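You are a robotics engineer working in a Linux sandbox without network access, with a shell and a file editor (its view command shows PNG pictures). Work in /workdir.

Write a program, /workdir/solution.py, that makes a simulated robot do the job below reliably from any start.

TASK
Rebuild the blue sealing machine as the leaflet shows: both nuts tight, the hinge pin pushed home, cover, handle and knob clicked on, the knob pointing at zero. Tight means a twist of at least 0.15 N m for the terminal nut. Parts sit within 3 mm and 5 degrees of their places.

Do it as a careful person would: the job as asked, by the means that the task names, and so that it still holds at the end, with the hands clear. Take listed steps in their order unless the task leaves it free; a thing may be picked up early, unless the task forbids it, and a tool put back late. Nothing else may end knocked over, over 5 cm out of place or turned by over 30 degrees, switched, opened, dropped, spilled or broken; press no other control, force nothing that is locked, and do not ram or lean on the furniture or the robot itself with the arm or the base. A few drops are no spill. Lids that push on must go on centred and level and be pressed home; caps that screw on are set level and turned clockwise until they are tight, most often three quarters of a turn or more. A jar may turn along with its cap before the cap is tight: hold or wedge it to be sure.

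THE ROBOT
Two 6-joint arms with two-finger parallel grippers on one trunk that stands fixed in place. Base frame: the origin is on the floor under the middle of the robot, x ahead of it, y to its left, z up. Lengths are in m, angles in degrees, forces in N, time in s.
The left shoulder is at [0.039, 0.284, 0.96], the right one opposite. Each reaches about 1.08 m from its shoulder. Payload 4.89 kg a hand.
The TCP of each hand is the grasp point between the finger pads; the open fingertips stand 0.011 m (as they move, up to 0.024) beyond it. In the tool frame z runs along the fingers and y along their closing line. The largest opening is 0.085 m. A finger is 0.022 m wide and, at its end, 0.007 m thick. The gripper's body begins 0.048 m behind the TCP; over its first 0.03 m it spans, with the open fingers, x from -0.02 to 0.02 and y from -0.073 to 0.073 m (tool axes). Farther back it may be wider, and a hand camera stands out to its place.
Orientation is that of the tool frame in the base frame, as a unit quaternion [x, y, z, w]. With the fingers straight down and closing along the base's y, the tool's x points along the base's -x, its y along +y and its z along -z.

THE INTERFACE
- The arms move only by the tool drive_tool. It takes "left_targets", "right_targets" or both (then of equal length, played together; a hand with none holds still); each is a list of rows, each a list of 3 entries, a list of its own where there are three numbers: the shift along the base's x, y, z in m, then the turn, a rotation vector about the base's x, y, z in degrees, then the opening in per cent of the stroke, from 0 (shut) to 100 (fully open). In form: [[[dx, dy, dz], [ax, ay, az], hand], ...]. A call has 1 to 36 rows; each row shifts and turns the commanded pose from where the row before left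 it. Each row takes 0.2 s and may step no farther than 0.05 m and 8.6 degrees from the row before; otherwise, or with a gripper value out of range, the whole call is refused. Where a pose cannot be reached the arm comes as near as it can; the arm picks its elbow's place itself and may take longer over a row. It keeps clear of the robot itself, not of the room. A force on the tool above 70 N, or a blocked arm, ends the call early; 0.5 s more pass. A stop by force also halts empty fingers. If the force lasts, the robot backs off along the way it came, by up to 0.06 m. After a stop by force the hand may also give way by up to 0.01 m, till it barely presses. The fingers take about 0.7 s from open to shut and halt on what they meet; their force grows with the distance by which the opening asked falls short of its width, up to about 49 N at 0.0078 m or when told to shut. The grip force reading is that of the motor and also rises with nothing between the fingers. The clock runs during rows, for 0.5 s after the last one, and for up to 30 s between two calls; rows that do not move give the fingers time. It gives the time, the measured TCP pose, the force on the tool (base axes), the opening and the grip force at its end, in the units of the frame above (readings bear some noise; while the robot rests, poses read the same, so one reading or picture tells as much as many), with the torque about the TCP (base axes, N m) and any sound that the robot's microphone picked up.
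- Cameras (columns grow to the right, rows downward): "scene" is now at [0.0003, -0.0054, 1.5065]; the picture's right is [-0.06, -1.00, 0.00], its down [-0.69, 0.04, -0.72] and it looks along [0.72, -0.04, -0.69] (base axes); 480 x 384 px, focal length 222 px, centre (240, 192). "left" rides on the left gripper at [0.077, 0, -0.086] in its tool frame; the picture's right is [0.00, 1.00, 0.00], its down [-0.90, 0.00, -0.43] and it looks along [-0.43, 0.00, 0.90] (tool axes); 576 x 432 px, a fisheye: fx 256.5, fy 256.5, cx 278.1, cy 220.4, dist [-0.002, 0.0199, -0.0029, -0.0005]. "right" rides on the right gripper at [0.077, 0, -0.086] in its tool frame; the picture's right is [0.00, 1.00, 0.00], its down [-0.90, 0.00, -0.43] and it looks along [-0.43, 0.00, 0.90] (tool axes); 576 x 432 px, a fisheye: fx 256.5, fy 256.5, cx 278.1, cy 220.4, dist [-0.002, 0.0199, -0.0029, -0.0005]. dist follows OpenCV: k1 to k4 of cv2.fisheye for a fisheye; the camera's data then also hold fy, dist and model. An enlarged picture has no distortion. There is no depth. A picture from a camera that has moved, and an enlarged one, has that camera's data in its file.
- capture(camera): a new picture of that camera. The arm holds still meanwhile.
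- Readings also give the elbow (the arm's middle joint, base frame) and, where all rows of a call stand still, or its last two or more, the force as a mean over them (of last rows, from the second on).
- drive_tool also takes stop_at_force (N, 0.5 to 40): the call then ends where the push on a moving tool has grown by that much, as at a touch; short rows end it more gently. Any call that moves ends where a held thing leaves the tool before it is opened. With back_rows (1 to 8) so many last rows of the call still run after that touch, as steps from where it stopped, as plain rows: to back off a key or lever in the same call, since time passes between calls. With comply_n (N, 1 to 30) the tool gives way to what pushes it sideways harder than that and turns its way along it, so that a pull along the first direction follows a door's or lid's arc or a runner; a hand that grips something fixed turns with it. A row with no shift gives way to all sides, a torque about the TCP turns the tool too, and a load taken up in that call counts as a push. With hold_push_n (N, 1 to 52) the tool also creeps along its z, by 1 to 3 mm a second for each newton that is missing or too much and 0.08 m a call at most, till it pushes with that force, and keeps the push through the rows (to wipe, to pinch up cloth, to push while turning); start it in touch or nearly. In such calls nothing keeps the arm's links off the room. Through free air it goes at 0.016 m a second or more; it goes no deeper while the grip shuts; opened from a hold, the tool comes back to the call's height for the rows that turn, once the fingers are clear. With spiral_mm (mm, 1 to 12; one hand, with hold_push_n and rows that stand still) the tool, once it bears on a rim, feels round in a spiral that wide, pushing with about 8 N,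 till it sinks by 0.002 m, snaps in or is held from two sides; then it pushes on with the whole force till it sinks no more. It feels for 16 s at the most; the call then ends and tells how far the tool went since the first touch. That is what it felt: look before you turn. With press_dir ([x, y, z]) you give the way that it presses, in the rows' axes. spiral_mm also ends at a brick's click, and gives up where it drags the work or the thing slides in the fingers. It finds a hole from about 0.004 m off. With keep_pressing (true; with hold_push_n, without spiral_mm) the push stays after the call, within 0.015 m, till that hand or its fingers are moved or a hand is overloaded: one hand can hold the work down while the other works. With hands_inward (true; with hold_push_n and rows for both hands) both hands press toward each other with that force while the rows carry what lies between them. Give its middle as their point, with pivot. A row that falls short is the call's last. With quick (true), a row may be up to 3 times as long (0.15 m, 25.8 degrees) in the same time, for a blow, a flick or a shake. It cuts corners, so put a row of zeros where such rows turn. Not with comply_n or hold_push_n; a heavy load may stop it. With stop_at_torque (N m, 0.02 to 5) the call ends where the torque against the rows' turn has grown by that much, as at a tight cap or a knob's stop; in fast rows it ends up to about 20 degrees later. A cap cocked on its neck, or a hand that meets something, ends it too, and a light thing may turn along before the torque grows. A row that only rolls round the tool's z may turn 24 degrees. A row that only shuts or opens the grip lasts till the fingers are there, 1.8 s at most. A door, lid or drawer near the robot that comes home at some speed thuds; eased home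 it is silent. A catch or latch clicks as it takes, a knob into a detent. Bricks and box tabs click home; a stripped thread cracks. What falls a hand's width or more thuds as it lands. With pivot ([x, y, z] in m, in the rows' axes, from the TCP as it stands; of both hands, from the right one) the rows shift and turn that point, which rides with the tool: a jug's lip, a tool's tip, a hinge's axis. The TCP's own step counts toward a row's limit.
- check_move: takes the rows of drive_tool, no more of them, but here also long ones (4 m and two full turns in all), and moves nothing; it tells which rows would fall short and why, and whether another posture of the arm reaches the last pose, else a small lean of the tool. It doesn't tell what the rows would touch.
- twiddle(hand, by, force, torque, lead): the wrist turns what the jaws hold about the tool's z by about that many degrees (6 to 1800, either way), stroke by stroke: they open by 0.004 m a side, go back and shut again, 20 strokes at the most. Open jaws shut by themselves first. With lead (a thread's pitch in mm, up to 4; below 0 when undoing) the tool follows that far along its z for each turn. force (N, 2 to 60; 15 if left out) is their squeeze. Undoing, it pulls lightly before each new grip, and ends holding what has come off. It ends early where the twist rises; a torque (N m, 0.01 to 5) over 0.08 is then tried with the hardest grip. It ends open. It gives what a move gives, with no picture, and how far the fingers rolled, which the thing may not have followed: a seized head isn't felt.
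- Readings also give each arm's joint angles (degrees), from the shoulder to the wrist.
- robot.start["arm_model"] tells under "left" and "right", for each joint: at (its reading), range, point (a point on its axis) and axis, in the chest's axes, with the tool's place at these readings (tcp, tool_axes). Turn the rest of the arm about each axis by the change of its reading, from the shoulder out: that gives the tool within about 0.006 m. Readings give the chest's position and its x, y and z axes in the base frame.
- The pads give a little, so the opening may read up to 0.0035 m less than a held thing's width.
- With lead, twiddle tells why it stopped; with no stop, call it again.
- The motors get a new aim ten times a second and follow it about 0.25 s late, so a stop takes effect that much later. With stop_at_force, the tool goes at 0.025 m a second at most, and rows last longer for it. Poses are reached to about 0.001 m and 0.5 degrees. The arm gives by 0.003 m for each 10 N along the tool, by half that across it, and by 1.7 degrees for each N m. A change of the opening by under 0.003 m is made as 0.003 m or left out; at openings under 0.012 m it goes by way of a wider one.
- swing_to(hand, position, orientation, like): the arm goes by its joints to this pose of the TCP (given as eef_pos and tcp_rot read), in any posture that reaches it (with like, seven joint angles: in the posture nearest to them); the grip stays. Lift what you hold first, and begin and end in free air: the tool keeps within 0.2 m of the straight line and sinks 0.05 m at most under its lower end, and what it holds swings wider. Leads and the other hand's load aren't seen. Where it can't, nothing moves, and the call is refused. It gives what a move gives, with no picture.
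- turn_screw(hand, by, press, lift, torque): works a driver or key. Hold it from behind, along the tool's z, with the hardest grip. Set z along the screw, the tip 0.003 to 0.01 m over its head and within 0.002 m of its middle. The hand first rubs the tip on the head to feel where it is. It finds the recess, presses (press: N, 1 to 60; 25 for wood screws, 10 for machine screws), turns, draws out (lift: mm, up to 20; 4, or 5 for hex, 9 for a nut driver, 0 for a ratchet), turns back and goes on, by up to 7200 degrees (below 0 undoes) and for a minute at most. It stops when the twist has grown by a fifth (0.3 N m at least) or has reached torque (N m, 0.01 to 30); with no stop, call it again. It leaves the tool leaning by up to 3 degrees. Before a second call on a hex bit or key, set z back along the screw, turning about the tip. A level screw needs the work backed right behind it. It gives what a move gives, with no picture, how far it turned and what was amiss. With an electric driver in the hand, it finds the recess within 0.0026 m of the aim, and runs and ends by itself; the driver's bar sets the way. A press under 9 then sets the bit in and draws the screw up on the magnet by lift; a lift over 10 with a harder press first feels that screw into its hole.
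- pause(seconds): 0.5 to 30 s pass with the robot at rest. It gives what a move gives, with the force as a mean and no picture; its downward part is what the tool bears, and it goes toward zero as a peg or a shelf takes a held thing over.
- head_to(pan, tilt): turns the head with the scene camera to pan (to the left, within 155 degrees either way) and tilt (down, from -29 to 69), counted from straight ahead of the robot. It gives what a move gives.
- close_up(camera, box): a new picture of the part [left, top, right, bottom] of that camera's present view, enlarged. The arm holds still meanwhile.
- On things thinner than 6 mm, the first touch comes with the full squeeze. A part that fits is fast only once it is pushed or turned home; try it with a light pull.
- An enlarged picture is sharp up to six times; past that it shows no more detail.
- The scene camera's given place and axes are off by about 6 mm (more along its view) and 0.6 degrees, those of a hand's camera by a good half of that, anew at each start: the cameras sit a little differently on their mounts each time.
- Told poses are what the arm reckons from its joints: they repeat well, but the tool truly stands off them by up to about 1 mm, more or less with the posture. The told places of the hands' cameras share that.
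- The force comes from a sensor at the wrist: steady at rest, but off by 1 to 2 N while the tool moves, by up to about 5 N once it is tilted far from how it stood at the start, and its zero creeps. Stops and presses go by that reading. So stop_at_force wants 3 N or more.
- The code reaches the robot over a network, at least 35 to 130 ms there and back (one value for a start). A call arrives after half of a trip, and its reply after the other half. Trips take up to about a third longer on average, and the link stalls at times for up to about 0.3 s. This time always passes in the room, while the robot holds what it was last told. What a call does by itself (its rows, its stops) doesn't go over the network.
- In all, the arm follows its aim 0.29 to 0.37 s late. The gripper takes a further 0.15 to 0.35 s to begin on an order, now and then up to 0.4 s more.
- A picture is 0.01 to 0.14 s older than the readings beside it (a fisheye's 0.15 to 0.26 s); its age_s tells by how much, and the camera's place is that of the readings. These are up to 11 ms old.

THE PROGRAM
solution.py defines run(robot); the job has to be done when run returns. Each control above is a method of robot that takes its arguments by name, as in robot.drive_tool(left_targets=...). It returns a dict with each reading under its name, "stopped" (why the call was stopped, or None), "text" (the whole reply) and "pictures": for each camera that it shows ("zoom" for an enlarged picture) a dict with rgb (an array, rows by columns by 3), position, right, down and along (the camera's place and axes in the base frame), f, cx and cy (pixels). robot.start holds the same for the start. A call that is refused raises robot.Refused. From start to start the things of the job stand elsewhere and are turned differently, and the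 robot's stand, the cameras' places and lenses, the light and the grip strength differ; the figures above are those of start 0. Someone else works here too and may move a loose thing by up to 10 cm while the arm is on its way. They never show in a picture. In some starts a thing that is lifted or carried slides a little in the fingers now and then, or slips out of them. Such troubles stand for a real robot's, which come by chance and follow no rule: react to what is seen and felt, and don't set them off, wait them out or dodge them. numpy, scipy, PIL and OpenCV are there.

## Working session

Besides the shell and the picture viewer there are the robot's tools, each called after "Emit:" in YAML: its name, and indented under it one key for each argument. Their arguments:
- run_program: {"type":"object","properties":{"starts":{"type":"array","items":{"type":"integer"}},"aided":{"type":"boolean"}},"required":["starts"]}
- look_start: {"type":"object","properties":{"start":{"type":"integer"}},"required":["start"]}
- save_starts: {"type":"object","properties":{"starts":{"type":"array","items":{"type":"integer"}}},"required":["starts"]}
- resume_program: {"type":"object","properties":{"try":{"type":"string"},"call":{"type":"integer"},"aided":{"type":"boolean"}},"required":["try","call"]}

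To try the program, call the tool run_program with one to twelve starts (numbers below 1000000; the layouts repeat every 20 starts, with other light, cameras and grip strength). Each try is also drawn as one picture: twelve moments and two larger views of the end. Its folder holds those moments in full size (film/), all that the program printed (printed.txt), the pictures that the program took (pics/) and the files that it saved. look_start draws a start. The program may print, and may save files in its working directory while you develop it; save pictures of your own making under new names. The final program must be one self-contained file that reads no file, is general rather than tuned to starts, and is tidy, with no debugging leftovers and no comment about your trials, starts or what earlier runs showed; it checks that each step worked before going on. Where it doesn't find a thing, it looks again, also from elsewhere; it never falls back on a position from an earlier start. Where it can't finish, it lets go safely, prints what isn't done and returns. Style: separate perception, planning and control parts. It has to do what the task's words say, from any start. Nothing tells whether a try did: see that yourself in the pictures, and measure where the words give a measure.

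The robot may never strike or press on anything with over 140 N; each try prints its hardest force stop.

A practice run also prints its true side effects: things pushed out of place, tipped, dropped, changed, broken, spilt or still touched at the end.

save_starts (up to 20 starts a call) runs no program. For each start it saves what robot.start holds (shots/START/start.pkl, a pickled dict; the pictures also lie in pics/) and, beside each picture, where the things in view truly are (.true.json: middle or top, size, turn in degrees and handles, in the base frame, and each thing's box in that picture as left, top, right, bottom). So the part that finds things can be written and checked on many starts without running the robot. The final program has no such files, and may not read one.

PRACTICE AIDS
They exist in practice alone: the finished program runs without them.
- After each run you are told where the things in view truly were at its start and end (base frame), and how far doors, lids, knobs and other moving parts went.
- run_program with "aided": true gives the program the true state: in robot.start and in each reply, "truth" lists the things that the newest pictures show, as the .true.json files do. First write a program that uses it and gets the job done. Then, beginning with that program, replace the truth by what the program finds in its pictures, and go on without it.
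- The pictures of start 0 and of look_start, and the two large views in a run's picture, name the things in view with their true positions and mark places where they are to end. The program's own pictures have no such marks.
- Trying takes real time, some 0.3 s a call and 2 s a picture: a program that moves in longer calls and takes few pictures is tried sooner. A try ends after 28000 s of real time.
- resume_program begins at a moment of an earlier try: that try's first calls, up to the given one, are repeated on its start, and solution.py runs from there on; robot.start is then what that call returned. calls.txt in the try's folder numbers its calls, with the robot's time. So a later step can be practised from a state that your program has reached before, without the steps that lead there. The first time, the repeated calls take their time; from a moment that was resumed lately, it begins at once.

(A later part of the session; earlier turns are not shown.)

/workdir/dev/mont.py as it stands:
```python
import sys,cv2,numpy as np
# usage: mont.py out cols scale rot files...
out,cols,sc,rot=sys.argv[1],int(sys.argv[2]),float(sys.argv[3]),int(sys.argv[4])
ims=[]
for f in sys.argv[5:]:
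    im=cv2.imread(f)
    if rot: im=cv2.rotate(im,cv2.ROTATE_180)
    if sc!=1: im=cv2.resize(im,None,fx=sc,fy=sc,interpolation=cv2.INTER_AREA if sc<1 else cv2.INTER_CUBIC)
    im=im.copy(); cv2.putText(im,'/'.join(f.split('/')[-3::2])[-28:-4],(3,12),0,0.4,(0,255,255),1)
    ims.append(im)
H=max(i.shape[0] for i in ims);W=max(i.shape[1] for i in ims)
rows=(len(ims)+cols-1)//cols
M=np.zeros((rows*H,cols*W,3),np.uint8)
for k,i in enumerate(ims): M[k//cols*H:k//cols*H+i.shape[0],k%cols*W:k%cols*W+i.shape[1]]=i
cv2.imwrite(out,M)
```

```bash
cd /workdir; ./lg 051_start93 | awk '/===== first/{p=1} p' | grep -v "examine.*None" | cut -c1-150 | head -36; echo; ./lg 051_start100 | awk '/===== first/{p=1} p' | grep -v "examine.*None\|run_down" | cut -c1-150 | head -50
```

```text
 197  259 ===== first nut real 448 cpu 49
 197  259  plan left lean 10 yaw 0 at 0 0 9 cost 0.2 spare 16 src 0.909 0.174 0.729 7 up 0.0 0.0 1.0    first nut
 202  274    f041_loose d 2.9 0.2 -0.6 -0.0 0.0 -0.0 sup 0.80 n 49
 205  276    f042_loose d 0.0 0.1 -0.1 0.0 0.0 -0.0 sup 0.75 n 49
 207  280   shut gap 22.5 force 51
 209  284    ! drive_tool stopped: stopped in row 8 (left hand): the held thing left the tool; the commanded pose is now the measured one heard: None
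 209  284 SETBACK the left arm was stopped (stopped in row 8 (left hand): the held thing left the tool; the commanded pose is now the measured one)
 265  458  examine 0.844 -0.048 0.779 -> 0.846 -0.051 0.779 6 up -0.0 0.0 1.0 sup 0.76
 273  490  examine 0.926 0.030 0.730 -> 0.935 0.033 0.766 -148 up 1.0 0.0 -0.0 sup 0.90
 281  521  examine 0.894 0.006 0.779 -> 0.901 -0.001 0.793 -25 up 1.0 0.0 0.1 sup 0.85
 301  606  examine 0.864 0.058 0.730 -> 0.861 0.070 0.741 119 up 1.0 -0.0 0.0 sup 1.51
 301  606  plan left lean -10 yaw -90 at -1 -1 5 cost 2.7 spare 16 src 0.861 0.070 0.741 119 up 1.0 -0.0 0.0 STAGE 0.728 0.144 0.742 16 up 1.0 -0.0 0.
 303  631    ! drive_tool stopped: stopped in row 1 (left hand): the force on the tool changed by as much as was asked; the commanded pose now lies on
 303  631 SETBACK the fingers met something on the way down
 395  956  examine 0.926 0.030 0.730 -> 0.922 0.035 0.761 -148 up 1.0 -0.0 0.0 sup 1.07
 403  976  find arm 0.743 -0.289 0.731 84
 403  976  find cover 0.841 0.232 0.730 92
 403  976  find handle 1.013 0.238 0.730 57
 403  976  find pin 0.919 -0.259 0.754 -87
 403  976  find second nut 0.706 0.078 0.730 -9
 403  976 SETBACK no hand can take it where it lies
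 427 1087  examine 0.928 0.043 0.730 -> 0.923 0.035 0.767 -121 up 1.0 -0.0 0.0 sup 1.19
 435 1116  examine 0.872 0.057 0.779 -> 0.864 0.054 0.789 78 up 1.0 -0.0 -0.0 sup 0.74
 473 1238  find arm 0.743 -0.289 0.730 84
 473 1238  find cover 0.841 0.232 0.730 91
 473 1238  find handle 1.013 0.238 0.730 57
 473 1238  find pin 0.919 -0.259 0.754 -87
 473 1238  find second nut 0.706 0.078 0.730 5
 473 1238 SETBACK no hand can take it where it lies
 499 1353  examine 0.862 0.059 0.730 -> 0.859 0.070 0.741 119 up 1.0 -0.0 0.0 sup 1.47
 506 1372  find arm 0.743 -0.289 0.731 84
 506 1372  find cover 0.841 0.232 0.730 91
 506 1372  find handle 1.013 0.238 0.730 57
 506 1372  find pin 0.919 -0.259 0.754 -87
 506 1372  find second nut 0.706 0.078 0.730 4
 506 1372  plan left lean 10 yaw 90 at -1 -1 5 cost 2.7 spare 16 src 0.859 0.070 0.741 119 up 1.0 -0.0 0.0 STAGE 0.725 0.149 0.742 76 up 1.0 -0.0 0.0 

 137  172 ===== first nut real 332 cpu 32
 137  172  plan left lean 0 yaw 0 at 0 0 8 cost 0.0 spare 16 src 0.794 0.147 0.728 6 up 0.0 0.0 1.0    first nut
 142  187    f037_loose d 1.9 -1.8 -0.3 -0.0 0.0 -0.0 sup 0.85 n 48
 145  189    f038_loose d -0.3 -0.6 0.5 -0.0 -0.0 -0.0 sup 0.90 n 47
 147  193   shut gap 22.3 force 49
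 148  194 SPOIL 10.7 -5.6
 153  202    f039_held d -0.7 0.1 1.0 -0.0 -1.0 -0.0 sup 0.71 n 152
 153  202    f040_held d -1.2 0.1 1.8 -0.0 2.9 -0.0 sup 0.54 n 157
 153  202    f041_machine d -4.7 3.9 -0.9 -0.0 0.0 0.1 sup 0.62 n 363
 157  205    f042_held d 0.1 -0.2 -0.0 -0.0 0.1 0.0 sup 0.71 n 152
 157  205    f043_held d -0.5 -0.2 1.0 -0.0 4.1 -0.0 sup 0.55 n 154
 157  205    f044_machine d -5.0 0.2 -0.1 0.0 -0.3 0.0 sup 0.78 n 339
 161  207    f045_held d 0.0 -0.1 0.3 -0.0 -0.0 0.0 sup 0.71 n 153
 161  207    f046_held d -0.6 -0.1 1.3 -0.0 3.9 -0.0 sup 0.54 n 157
 161  207    f047_machine d -0.3 0.1 0.3 0.0 -0.2 0.0 sup 0.79 n 280
 162  209   aligned 0.06 -0.13 0.81
 179  230    f048_machine d -2.1 -0.4 -2.0 0.0 0.2 0.0 sup 0.80 n 239
 254  413   shut gap 22.3 force 50
 257  416     tighten 120 grip 49 twist 0.25 F -6 -2 3 off -0.7 0.1 -0.4 -0.2
 259  418 ===== second nut real 871 cpu 36
 259  418  plan left lean 10 yaw 0 at 0 0 9 cost 0.2 spare 16 src 0.801 0.306 0.728 5 up 0.0 0.0 1.0    second nut
 263  426    f049_loose d 2.5 -2.9 0.3 -0.0 -0.0 -0.0 sup 0.82 n 48
 266  428    f050_loose d -0.5 -0.3 0.2 -0.0 -0.0 -0.0 sup 0.79 n 49
 268  432   shut gap 22.3 force 49
 270  435    ! drive_tool stopped: stopped in row 8 (left hand): the held thing left the tool; the commanded pose is now the measured one heard: thud
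 270  435 SETBACK the left arm was stopped (stopped in row 8 (left hand): the held thing left the tool; the commanded pose is now the measured one)
 271  437    ! drive_tool stopped: None heard: thud, thud
 289  475  examine 0.792 0.079 0.777 -> 0.792 0.083 0.801 103 up 1.0 0.1 0.2 sup 1.12
 309  549  examine 0.799 0.046 0.777 -> 0.806 0.044 0.787 -1 up 1.0 0.0 0.0 sup 0.74
 309  549  plan left lean 30 yaw -180 at 0 0 12 cost 0.0 spare 16 src 0.792 0.083 0.801 103 up 1.0 0.1 0.2 STAGE 0.686 0.127 0.728 60 up 0.0 0.0 1.0  
 312  572   shut gap 22.3 force 49
 314  576    ! drive_tool stopped: stopped in row 8 (left hand): the held thing left the tool; the commanded pose is now the measured one heard: None
 314  576 SETBACK the left arm was stopped (stopped in row 8 (left hand): the held thing left the tool; the commanded pose is now the measured one)
 351  687  examine 0.702 0.074 0.777 -> 0.682 0.068 0.797 -14 up -0.1 -0.1 1.0 sup 1.47
 351  687  plan right lean 0 yaw 0 at 0 0 8 cost 0.0 spare 16 src 0.682 0.068 0.797 -14 up -0.1 -0.1 1.0    second nut
 357  715    f059_loose d 0.9 -0.3 -0.2 -0.0 0.0 0.0 sup 0.60 n 49
 360  718    f060_loose d -0.3 -0.4 0.7 -0.0 -0.0 -0.0 sup 0.72 n 48
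 362  721   shut gap 22.7 force 49
 368  728    f061_held d 0.5 -0.6 0.6 -0.0 1.1 -0.0 sup 0.31 n 168
 368  728    f062_held d -4.9 -0.3 -1.3 0.1 4.3 -0.0 sup 0.69 n 172
 368  728    f063_machine d -1.0 -0.5 -0.3 0.0 -0.0 -0.1 sup 0.19 n 268
 368  728    f064_machine d 9.9 3.5 -0.1 0.2 -0.0 0.2 sup 0.21 n 319
 368  728 SETBACK the machine is not made out under the hand
 372  735    f065_held d -0.4 0.1 -0.5 -0.0 0.3 -0.0 sup 0.40 n 44
 372  735    f066_held d -0.2 0.2 -1.0 0.0 1.3 0.0 sup 0.43 n 44
 372  735    f067_held d 2.3 0.3 -3.9 -0.0 2.1 0.0 sup 0.53 n 46
 375  738    ! drive_tool stopped: stopped in row 1 (right hand): the force on the tool changed by as much as was asked; the commanded pose now lies o
 381  748    f068_fit_body d -0.8 -0.9 1.0 -0.0 -0.1 -0.0 sup 0.54 n 209
 384  759    f069_fit_body d -0.0 0.1 -0.3 0.0 -0.0 -0.1 sup 0.45 n 212
 387  763    f070_fit_body d 0.1 0.3 0.4 -0.0 0.0 1.1 sup 0.49 n 179
```

```bash
cd /workdir && ./lg 051_start93 | awk '/===== first/{p=1} p' | grep "plan\|sup 1.[3-9]" | cut -c1-110; grep -n "^ *30[23] " runs/051_start93/calls.txt | cut -c1-300; ls runs/051_start93/*tumbled.jpg | head -16 | tr '\n' ' '; awk '/===== first/{p=1} p' runs/051_start93/log.txt | grep -n examine | head -16 | cut -c1-60 | tail -3
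```

```text
 197  259  plan left lean 10 yaw 0 at 0 0 9 cost 0.2 spare 16 src 0.909 0.174 0.729 7 up 0.0 0.0 1.0    first 
 301  606  examine 0.864 0.058 0.730 -> 0.861 0.070 0.741 119 up 1.0 -0.0 0.0 sup 1.51
 301  606  plan left lean -10 yaw -90 at -1 -1 5 cost 2.7 spare 16 src 0.861 0.070 0.741 119 up 1.0 -0.0 0.0 S
 499 1353  examine 0.862 0.059 0.730 -> 0.859 0.070 0.741 119 up 1.0 -0.0 0.0 sup 1.47
 506 1372  plan left lean 10 yaw 90 at -1 -1 5 cost 2.7 spare 16 src 0.859 0.070 0.741 119 up 1.0 -0.0 0.0 STA
 525 1433  examine 0.861 0.059 0.731 -> 0.859 0.070 0.741 96 up 1.0 0.0 0.0 sup 1.50
 585 1651  examine 0.862 0.058 0.730 -> 0.859 0.070 0.741 96 up 1.0 0.0 0.0 sup 1.50
 593 1671  plan left lean 10 yaw 90 at -1 -1 5 cost 2.7 spare 16 src 0.859 0.070 0.741 96 up 1.0 0.0 0.0 STAGE
 614 1733  examine 0.862 0.059 0.730 -> 0.859 0.070 0.741 97 up 1.0 0.0 0.0 sup 1.50
 687 2005  examine 0.862 0.058 0.730 -> 0.859 0.070 0.740 97 up 1.0 0.0 0.0 sup 1.53
 695 2027  plan left lean -10 yaw -90 at -1 -1 5 cost 2.7 spare 16 src 0.859 0.070 0.740 97 up 1.0 0.0 0.0 STA
1128 3732  examine 0.862 0.058 0.730 -> 0.859 0.070 0.741 119 up 1.0 -0.0 0.0 sup 1.53
1136 3755  plan left lean 10 yaw 90 at -1 -1 5 cost 2.7 spare 16 src 0.859 0.070 0.741 119 up 1.0 -0.0 0.0 STA
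1151 3799  examine 0.862 0.059 0.731 -> 0.859 0.070 0.741 96 up 1.0 0.0 0.0 sup 1.51
1215 4042  examine 0.862 0.058 0.730 -> 0.859 0.070 0.741 119 up 1.0 -0.0 0.0 sup 1.51
1222 4064  plan left lean 10 yaw 90 at -1 -1 5 cost 2.7 spare 16 src 0.859 0.070 0.741 119 up 1.0 -0.0 0.0 STA
1237 4110  examine 0.862 0.059 0.731 -> 0.859 0.070 0.741 120 up 1.0 -0.0 0.0 sup 1.51
302:302 629.6 s drive_tool
303:303 630.7 s drive_tool
runs/051_start93/f043_tumbled.jpg runs/051_start93/f044_tumbled.jpg runs/051_start93/f045_tumbled.jpg runs/051_start93/f046_tumbled.jpg runs/051_start93/f047_tumbled.jpg runs/051_start93/f048_tumbled.jpg runs/051_start93/f049_tumbled.jpg runs/051_start93/f050_tumbled.jpg runs/051_start93/f051_tumbled.jpg runs/051_start93/f052_tumbled.jpg runs/051_start93/f053_tumbled.jpg runs/051_start93/f054_tumbled.jpg runs/051_start93/f055_tumbled.jpg runs/051_start93/f056_tumbled.jpg runs/051_start93/f057_tumbled.jpg runs/051_start93/f058_tumbled.jpg 24: 345  760  examine 0.886 -0.132 0.779 -> None
25: 354  792  examine 0.888 0.006 0.780 -> None
26: 363  824  examine 0.885 -0.066 0.780 -> None
```

```bash
cd /workdir && n=$(awk '/===== first/{p=1} p' runs/051_start93/log.txt | grep examine | grep -n "sup 1.51" | head -1 | cut -d: -f1); f=$(ls runs/051_start93/*tumbled.jpg | sed -n ${n}p); echo $f; python3 dev/mont.py /tmp/m.png 1 0.8 0 $f; grep -c "tumbled" <(ls runs/051_start93/); ls runs/051_start93/pics | wc -l
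```

```text
runs/051_start93/f052_tumbled.jpg
198
852
```

View /tmp/m.png

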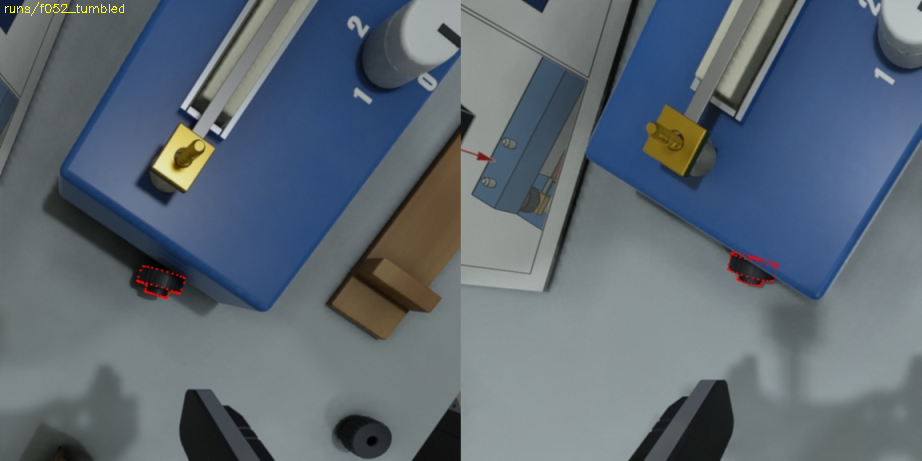

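```bash
cd /workdir
ls -la /tmp/rows.pkl dev/rows.pkl; cat dev/t41.py | tail -15 | cut -c1-220; sed -n '/^def cast/,/^def /p' src/b_solids.py; sed -n '/^def lattice/,/^def /p' src/b_solids.py; for f in dev/t4[2-5].py; do echo $f; tail -4 $f | cut -c1-200; done
```

```text
-rw-r--r-- 1 agent agent 67106 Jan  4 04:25 /tmp/rows.pkl
-rw-r--r-- 1 agent agent 67106 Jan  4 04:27 dev/rows.pkl
    return t,index,seen
import collections
D=collections.defaultdict(list); S={}
for i in TRUE+FALSE:
    d=loadt(i); W=d['world']; part=d['part']; S[i]=[]
    for at,sup,n,rise in H[i]:
        if sup>.4: S[i].append((at,sup,n,rise,[stats(v,s,at) for v,s in sights_of(d['views'],part.solids,W.standing()+W.lying())]))
    if i in TRUE:
        h=max(S[i],key=lambda h:h[2]*(h[1]-.35-.08*(h[3]>0)))
        for t,index,seen in h[4]:
            P=np.array([s.paint for s in part.solids]+[''])[index]
            for p in set(P)-{''}:
                if (seen&(P==p)).sum()>20: D[part.name.split()[-1],p].append(np.median(t[seen&(P==p)],axis=0))
for k,v in sorted(D.items()): print(k,len(v),*[' '.join('%5.2f'%x for x in r)+' |' for r in np.percentile(v,(0,15,50,85,100),axis=0).T],PAINTS[k[1]])
pickle.dump(S,open('/tmp/S.pkl','wb'))
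def cast(solids, eye, rays):
    """For each ray: the distance to the first solid, that solid's number (-1 for none) and its normal."""
    depth = np.full(len(rays), np.inf)
    index = np.full(len(rays), -1)
    face = np.zeros((len(rays), 3))
    for number, solid in enumerate(solids):
        reach, side = solid.hit(eye, rays)
        nearer = reach < depth - 1e-6
        depth[nearer], index[nearer], face[nearer] = reach[nearer], number, side[nearer]
    return depth, index, face


@dataclass
class Outline:
    """Visible edge points of a shape, in the shape's frame."""
    points: np.ndarray
    tangents: np.ndarray
    weights: np.ndarray
    owners: np.ndarray


def outline(solids, eye, spacing, others=()):
def lattice(solids, step):
    """Points all through the box round the solids, at most a step apart."""
    corners = corners_of(solids)
    return grid(*(np.linspace(low, high, int((high - low) / step) + 2) for low, high in zip(corners[0], corners[-1])))


def corners_of(solids, margin=0.0):
dev/t42.py
        hs=[(n*(sup-.35-.08*(rise>0)),lik(part,st),sup,rise,at) for at,sup,n,rise,st in S[i] if sup>.42]
        h=max(hs,key=lambda h:(h[0]*h[1] if name=='T' else h[1])); h0=max(hs,key=lambda h:h[0])
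        o.append((h[1],'%d%s l%.0f s%.0f%s'%(i,part.name.split()[-1][:3],h[1]*100,h[2]*100,'*r%d/%d u%.0f/%.0f'%(h[3],h0[3],h[4][2,2],h0[4][2,2]) if h is not h0 and name=='T' else '')))
    print(name,', '.join(s for l,s in sorted(o,reverse=name=='F') if (l>.15 if name=='F' else l<.8 or '*' in s)))
dev/t43.py
D=collections.defaultdict(list)
for f,k,s,l in R: D[k].append((s,l,f.split('/runs/0')[1].replace('_start','s').replace('_loose.pkl','')))
for k,v in D.items():
    print(k,len(v),'038 lik pct',np.percentile([l for s,l,f in v if s>.5 and f[:2]=='38'] or [0],(0,5,50)).round(2),'| low sup, high lik:',' '.join('%s(%.0f,%.0f)'%(f,s*100,l*100) for s,l,f in v if s<
dev/t44.py
def one2(i):
    d=loadt(i); return i,Gauge(None,d['world']).tumbled(d['views'],d['part'],d['place'],d['eye'])
cv2.setNumThreads(1); R=dict(Pool(2).map(one2,TRUE+FALSE,1)); pickle.dump(R,open('/workdir/dev/tumb.pkl','wb'))
for ids in (TRUE,FALSE): print(' '.join('%d%s:%.2f'%(i,rows[i]['part'].split()[-1][:3],R[i][0]) for i in sorted(ids,key=lambda i:R[i][0],reverse=ids is FALSE)[:14]))
dev/t45.py
            for h in Hold.for_turning(part,before,after,SPARE_GAP):
                t=(src@h.tool)[None]; a,l=P.arms[h.hand].solve(t); sp=hand_spheres(h.open_gap); c=spheres_at(t,sp)
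                o.append(h.hand[0]+('R' if not np.isfinite(P.arms[h.hand].strain(a)[0]) else '')+('T' if (c[0,:,2]-sp[:,3]).min()<W.table else '')+('M' if clearance(c,sp[:,3],W.machine())[0]<0 else ''
            print('   ',' '.join(o))
```

```bash
cd /workdir && ls && wc -l src/*.py
```

```text
build.sh
ck
dev
ev
lg
pics
runs
shots
sm
snd
solution.py
src
src_042
src_050
src_ctx10
src_ctx5
src_ctx7
src_ctx8
src_ctx9
src_old
start0
    98 src/a_geometry.py
   170 src/b_solids.py
   288 src/c_models.py
   217 src/d_fit.py
   291 src/e_find.py
   205 src/f_eyes.py
   525 src/g_plan.py
   234 src/h_control.py
   748 src/i_task.py
  2776 total
```

```bash
cd /workdir && cat src/e_find.py
```

```text
# ======================================================================
# Perception: the search for things on the table
# ======================================================================

# Each paint against the bare table: the logarithms of lightness, of red to green and of blue to green.
PAINTS = {
    "blue": (-0.3, -0.48, 0.47), "white": (0.3, 0, 0), "cream": (0.25, 0.04, -0.09), "tan": (-0.38, 0.29, -0.39),
    "black": (-1.05, 0, 0), "red": (-0.45, 1.1, -0.15), "brass": (-0.35, 0.23, -0.95), "steel": (-0.1, 0, 0),
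    "hole": (-0.8, 0, 0),
}
VIVID = ("blue", "tan", "red", "brass")
GREY = (4.8, 0.0, -0.05)
CHART_HEIGHT = 10 * MM
ON_TABLE = spread((15, 15, 2), (0.2, 0.2, 10))


def cells_round(centre, radius, cell):
    steps = np.arange(-round(radius / cell), round(radius / cell) + 1) * cell
    return centre + np.stack(np.meshgrid(steps, steps, [0.0], indexing="ij"), -1)[:, :, 0]


def tints_of(rgb):
    red, green, blue = np.moveaxis(np.log(rgb + 8.0), -1, 0)
    return np.stack([(red + green + blue) / 3, red - green, blue - green], -1)


def resembles(tints, paint):
    """Which tints may be those of a paint, in light or in shade."""
    lightness, *hue = PAINTS[paint]
    if paint in VIVID:
        alongs = tints[..., 1:] @ unit([PAINTS[name][1:] for name in VIVID]).T
        along, aside = alongs.max(-1), tints[..., 1:] @ unit((hue[1], -hue[0]))
        return (alongs.argmax(-1) == VIVID.index(paint)) & (along > 0.25) & (np.abs(aside) < 0.1 + 0.2 * along)
    low, high = (-0.3, 9) if lightness > 0 else (-9, -0.35) if lightness < -0.5 else (-9, 9)
    return (np.linalg.norm(tints[..., 1:] - hue, axis=-1) < 0.15) & (low < tints[..., 0]) & (tints[..., 0] < high)


def likeness(view, solids, at):
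    """The share of a shape's picture that is in sight, shows its paints and differs from what lies round it."""
    corners, whole = corners_of(solids, 5 * MM), tints_of(view.rgb[::8, ::8]).reshape(-1, 3)
    points = apply(at, grid(*(np.arange(low, high, 3 * MM) for low, high in zip(corners[0], corners[-1]))))
    rays, pixels = unit(points - view.eye), view.project(points)
    greys = whole[(whole[:, 0] > GREY[0] - 0.5) & (np.linalg.norm((whole - GREY)[:, 1:], axis=1) < 0.17)]
    table = np.median([*greys] + [GREY] * 50, axis=0)
    tints = tints_of(sample(cv2.GaussianBlur(view.rgb, (0, 0), 1.2), pixels)) - table
    depth, index, _ = cast(placed(solids, at), view.eye, rays)
    in_sight = view.shows(pixels) & (cast(view.blinds, view.eye, rays)[0] > depth - 2 * MM)
    painted = np.any([(index == number) & resembles(tints, solid.paint) for number, solid in enumerate(solids)], axis=0)
    distinct = np.linalg.norm(tints - np.median(tints[index < 0], axis=0), axis=1) > 0.12
    return (in_sight & painted & distinct)[index >= 0].mean()


def telling(tints):
    """Tints scaled by how much they tell: light shade tells nothing, and what is brighter than the table much."""
    lightness = 2.2 * np.maximum(tints[..., :1], 0) + 1.2 * np.minimum(tints[..., :1] + 0.25, 0)
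    return np.concatenate([lightness, 1.6 * tints[..., 1:]], -1).astype(np.float32)


def bare_table(tints, seen, cell):
    """The table's own tint at each cell: one hue all over, and a lightness that varies slowly."""
    hue = np.zeros(2)
    for width in (0.25, 0.12, 0.06):
        plain = seen & (np.linalg.norm(tints[..., 1:] - hue, axis=-1) < width)
        hue = np.median(tints[plain][:, 1:], axis=0) if plain.any() else hue
    lightness, counted = tints[..., 0], plain
    for width in (0.4, 0.3, 0.5):
        total, share = (cv2.GaussianBlur((values * counted).astype(np.float32), (0, 0), 0.035 / cell)
                        for values in (lightness, 1.0))
        local = np.where(share > 1e-3, total / np.maximum(share, 1e-3), lightness)
        counted = plain & (np.abs(lightness - local) < width)
    filled = np.clip(40 * np.where(counted, lightness, local), 0, 255).round().astype(np.uint8)
    local = cv2.medianBlur(filled, 2 * int(0.035 / cell) + 1) / 40
    return np.dstack([local, np.broadcast_to(hue, local.shape + (2,))])


class Chart:
    """Pictures from one place, laid flat over the table, in tints that are nought where it is bare or hidden."""

    def __init__(self, views, centre, radius, cell=3.5 * MM):
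        self.views, self.centre, self.cell, self.eye = views, centre, cell, views[0].eye
        self.cells = cells_round(centre + CHART_HEIGHT * Z, radius, cell)
        light = np.zeros(self.cells.shape, np.float32)
        self.seen = np.zeros(light.shape[:2], bool)
        for view in views:
            pixels = view.project(self.cells)
            inside = view.shows(pixels)
            blur = max(0.3 * cell / view.pixel_size(centre), 0.5)
            light[inside] = sample(cv2.GaussianBlur(view.rgb, (0, 0), blur), pixels)[inside]
            self.seen |= inside
        self.seen &= ~self.covered(views[0].blinds, 1, 0)
        self.colours = tints_of(light) - bare_table(tints_of(light), self.seen, cell)
        self.tints = telling(self.colours) * self.seen[..., None]

    def covered(self, solids, widening=3, beyond=1.0):
        """In which cells the solids show, if they stand no farther than this beyond them."""
        sight = self.cells[::2, ::2] + self.cell / 2 * (X + Y) - self.eye
        depth = cast(solids, self.eye, unit(sight.reshape(-1, 3)))[0].reshape(sight.shape[:2])
        hit = depth < np.linalg.norm(sight, axis=-1) + beyond
        hit = np.kron(hit, np.ones((2, 2), np.uint8))[:len(self.cells), :len(self.cells)]
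        return cv2.dilate(hit, np.ones((widening, widening))) > 0

    def unexplained(self, sought, known):
        """The tints that may be those of the sought solids, but not where known ones of such a paint show."""
        kept = [resembles(self.colours, paint)
                & ~self.covered([solid for solid in known if resembles(np.array(PAINTS[solid.paint]), paint)])
                for paint in {solid.paint for solid in sought if solid.half.min() > 0.5 * MM}]
        return self.tints * np.any(kept, axis=0)[..., None]

    def stamp(self, solids, at, middle):
        """How a shape would look in the cells round a middle, and the cells that it and a rim of table take."""
        shape = placed([solid for solid in solids if np.median(solid.half) > self.cell / 2], at)
        corners = corners_of(shape) - self.eye
        shadow = self.eye + corners * (middle[2] - self.eye[2]) / corners[:, 2:]
        cells = cells_round(middle, min(np.abs(shadow - middle).max(), 0.3) + 4 * self.cell, self.cell)
        _, index, faces = cast(shape, self.eye, unit(cells.reshape(-1, 3) - self.eye))
        tints = np.array([PAINTS[solid.paint] for solid in shape] + [(0, 0, 0)], np.float32)[index]
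        tints[:, 0] -= np.where(index >= 0, 0.5 * (1 - np.abs(faces[:, 2])), 0)
        taken = cv2.dilate((index >= 0).reshape(cells.shape[:2]).astype(np.float32), np.ones((7, 7)))
        return telling(cv2.GaussianBlur(tints.reshape(cells.shape), (0, 0), 0.6)), taken

    def shares(self, tints, solids, at):
        """For each cell, the share of a shape's tints that is found when it is shifted from its own cell to there."""
        stamp, taken = self.stamp(solids, at, self.cells[self.cell_of(at)])
        padded = cv2.copyMakeBorder(tints, *[len(stamp) // 2] * 4, cv2.BORDER_CONSTANT)
        if stamp[..., 0].sum() > 0:
            padded[..., 0] = np.maximum(padded[..., 0], 0)
        stamp[..., 0] -= taken * stamp[..., 0].sum() / taken.sum()
        squares, glare = (cv2.matchTemplate(values, taken, cv2.TM_CCORR)
                          for values in ((padded ** 2).sum(2), padded[..., 0]))
        found, sought = squares - glare ** 2 / taken.sum(), (stamp ** 2).sum()
        common = cv2.matchTemplate(padded, stamp, cv2.TM_CCORR)
        gain = np.clip(common / sought, 1, 2)
        return 1 - (found - 2 * gain * common + gain ** 2 * sought) / np.maximum(gain ** 2 * sought, 0.7 * found)

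    def cell_of(self, at):
        index = np.round((at[:2, 3] - self.cells[0, 0, :2]) / self.cell).astype(int)
        return tuple(np.clip(index, 0, len(self.cells) - 1))

    def likely_places(self, tints, solids, yaws, count):
        """The poses at which a shape explains the tints best."""
        shares = np.array([self.shares(tints, solids, pose(self.centre) @ turn(Z, yaw)) for yaw in yaws])
        best, places = shares.max(0), []
        while len(places) < count and best.max() > 0.1:
            row, column = np.unravel_index(best.argmax(), best.shape)
            cell = self.cells[row, column]
            places.append(pose(cell - CHART_HEIGHT * Z) @ turn(Z, yaws[shares[:, row, column].argmax()]))
            near = apply(inverse(places[-1]), self.cells)[..., :2]
            best[(np.abs(near) < np.abs(corners_of(solids)[:, :2]).max(0) + 8 * MM).all(-1)] = -np.inf
        return places

    def finds(self, tints, solids, period, count):
        """Yield places where a shape may stand, each as its merit, the support of its edges and its pose.

        period is the turn after which the shape looks the same again.
        """
        size = np.abs(corners_of(solids)[:, :2]).max()
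        small = size < 15 * MM
        step = 40 if small else np.degrees(2.5 * self.cell / size)
        shifts, grain = (3.5 * self.cell / MM,) * 2 + (0,), 0.6 * self.cell / MM
        for at in self.likely_places(tints, solids, [0] if small else np.arange(0, period, step), count):
            corners = apply(at, corners_of(solids))
            sights = [(view, solids) for view in self.views if view.shows(view.project(corners)).any()]
            if sights:
                fit = max((locate(sights, at @ turn(Z, yaw), ON_TABLE, shifts, (0, 0, 0.7 * step), grain)
                           for yaw in range(0, period, step if small else 180)), key=lambda fit: fit.support)
                yield fit.support + self.shares(tints, solids, fit.at)[self.cell_of(fit.at)], fit.support, level(fit.at)

    def seek(self, solids, period, known=(), least=1.15):
        """The pose of a shape that stands among the known solids, if one has the least merit; else None."""
        best, best_merit = None, least
        for merit, support, at in self.finds(self.tints * ~self.covered(known)[..., None], solids, period, 8):
            if support > 0.45 and merit > best_merit:
                best, best_merit = at, merit
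            if best_merit > 1.4:
                break
        return best

    def clutter(self, known):
        """The cells that show something dark or coloured which the known solids do not explain."""
        strange = (np.linalg.norm(self.tints[..., 1:], axis=-1) > 0.3) | (self.tints[..., 0] < -0.8)
        strange = cv2.erode((strange & ~self.covered(known)).astype(np.uint8), np.ones((3, 3))) > 0
        return self.cells[::3, ::3][strange[::3, ::3]]


def fit_body(views, guess, solids=BODY, yaws=(0, 180)):
    """The body's pose, and so the table's height, from a rough guess."""
    sights, belief = [(view, solids) for view in views], spread((20, 20, 30), (0.2, 0.2, 5))
    rough = max((locate(sights, guess @ turn(Z, yaw), belief, (27, 27, 0), (0, 0, 6), grain=3, keep=4)
                 for yaw in yaws), key=lambda fit: fit.support)
    return locate(sights, rough.at, belief, (6, 6, 0), (0, 0, 2), grain=1.5)


def find_leaflet(views, body):
    """The leaflet's pose behind the body, as the robot sees it."""
    back = body if body[:3, 1] @ body[:3, 3] > 0 else body @ turn(Z, 180)
    sights = [(view.behind(placed(BODY, body)), LEAFLET[:1]) for view in views]
    belief = spread((100, 50, 2), (0.3, 0.2, 10))
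    rough = locate(sights[:1], back @ spot(0, 110, 0), belief, (180, 60, 0), (0, 0, 18), grain=7, keep=10)
    return level(locate(sights, rough.at, belief, (60, 30, 0), (0, 0, 4), grain=4, keep=6).at)


@dataclass
class World:
    """What is known of the things: poses in the base frame, but those of fitted parts in the body's."""
    body: np.ndarray = None
    leaflet: np.ndarray = None
    loose: dict = field(default_factory=dict)
    rests: dict = field(default_factory=dict)
    fitted: dict = field(default_factory=dict)
    clutter: np.ndarray = field(default_factory=lambda: np.zeros((0, 3)))
    felt: list = field(default_factory=list)
    trodden: list = field(default_factory=list)

    @property
    def table(self):
        return self.body[2, 3]

    def seat(self, part):
        return self.body @ self.fitted.get(part.carrier, pose()) @ part.seat

    def note_fitted(self, part):
        self.fitted[part.name] = inverse(self.body) @ self.seat(part)
        self.loose.pop(part.name, None)

    def assembly(self, but=None):
        """The body with the fitted parts, in its own frame. Only the body's edges count in a fit."""
        return BODY + [solid for name, at in self.fitted.items() if name != but
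                       for solid in placed(PARTS[name].solids, at, 0.0)]

    def machine(self, but=None):
        return placed(self.assembly(but), self.body)

    def lying(self, but=None, but_rest=None):
        """The loose parts and the rests."""
        parts = [placed(PARTS[name].solids, at) for name, at in self.loose.items() if name != but]
        rests = [placed(PARTS[name].rest, at) for name, at in self.rests.items() if name != but_rest]
        return [solid for solids in parts + rests for solid in solids]

    def on_rest(self, part):
        if part.name not in self.rests:
            return False
        distance, angle = apart(self.loose[part.name], self.rests[part.name] @ spot(0, 0, part.raised))
        return distance < 5 * MM and angle < 3

    def standing(self):
        """The tall things, which hide the table behind them."""
        return self.machine() + placed(LEAFLET, self.leaflet)

    def inland(self, point):
        """How far a point lies within the places where things were found, which are on the table for certain."""
        rim = cv2.convexHull(np.array(self.trodden)[:, :2].astype(np.float32))
        return cv2.pointPolygonTest(rim, (float(point[0]), float(point[1])), True)

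    def guesses(self, part, views, centre, radius):
        """The few places on the table or the deck where pictures hint at a lost part, the likeliest first."""
        views = [view.behind(view.blinds + placed(LEAFLET, self.leaflet)) for view in views]
        known, finds = self.machine() + self.lying(), []
        table = Chart(views, np.r_[centre[:2], self.table], radius)
        deck = Chart(views, apply(self.body, DECK * MM * Z), 0.25)
        on_deck = BODY[0].placed(self.body).distance(deck.cells) < 2.5 * CHART_HEIGHT
        for chart, ground in ((table, ~table.covered(self.machine(), 1, 0)), (deck, on_deck)):
            tints = chart.unexplained(part.solids, known) * ground[..., None]
            chart.views = [view.behind(view.blinds + self.machine()) for view in views]
            for attitude in part.attitudes:
                finds += chart.finds(tints, placed(part.solids, part.lie(attitude)), part.period(attitude), 5)
        places = []
        for merit, _, at in sorted(finds, key=lambda find: -find[0]):
            is_new = all(apart(at, place)[0] > 30 * MM for place in places)
            if is_new and merit > 0.6 and self.inland(at[:3, 3]) > -0.12:
                places.append(at)
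        return places[:4]

    def find_rest(self, part, chart):
        """Seek a part's rest alone in a chart, and note where it stands."""
        at = chart.seek(part.rest, part.period(UPRIGHT), self.lying(part.name, part.name))
        if at is not None:
            self.rests[part.name] = at

    def find(self, part, chart):
        """Seek a part in a chart, on its rest or on the bare table, and note where it lies."""
        period = 360 if part.rest is PIN_REST else 360 // len(part.alike)
        raised = spot(0, 0, part.raised)
        at = chart.seek(part.rest + placed(part.solids, raised), period, self.lying(part.name, part.name))
        if at is not None:
            self.loose[part.name] = at @ raised
            self.trodden.append(at[:3, 3])
            if part.rest:
                self.rests[part.name] = at
        return at is not None
```

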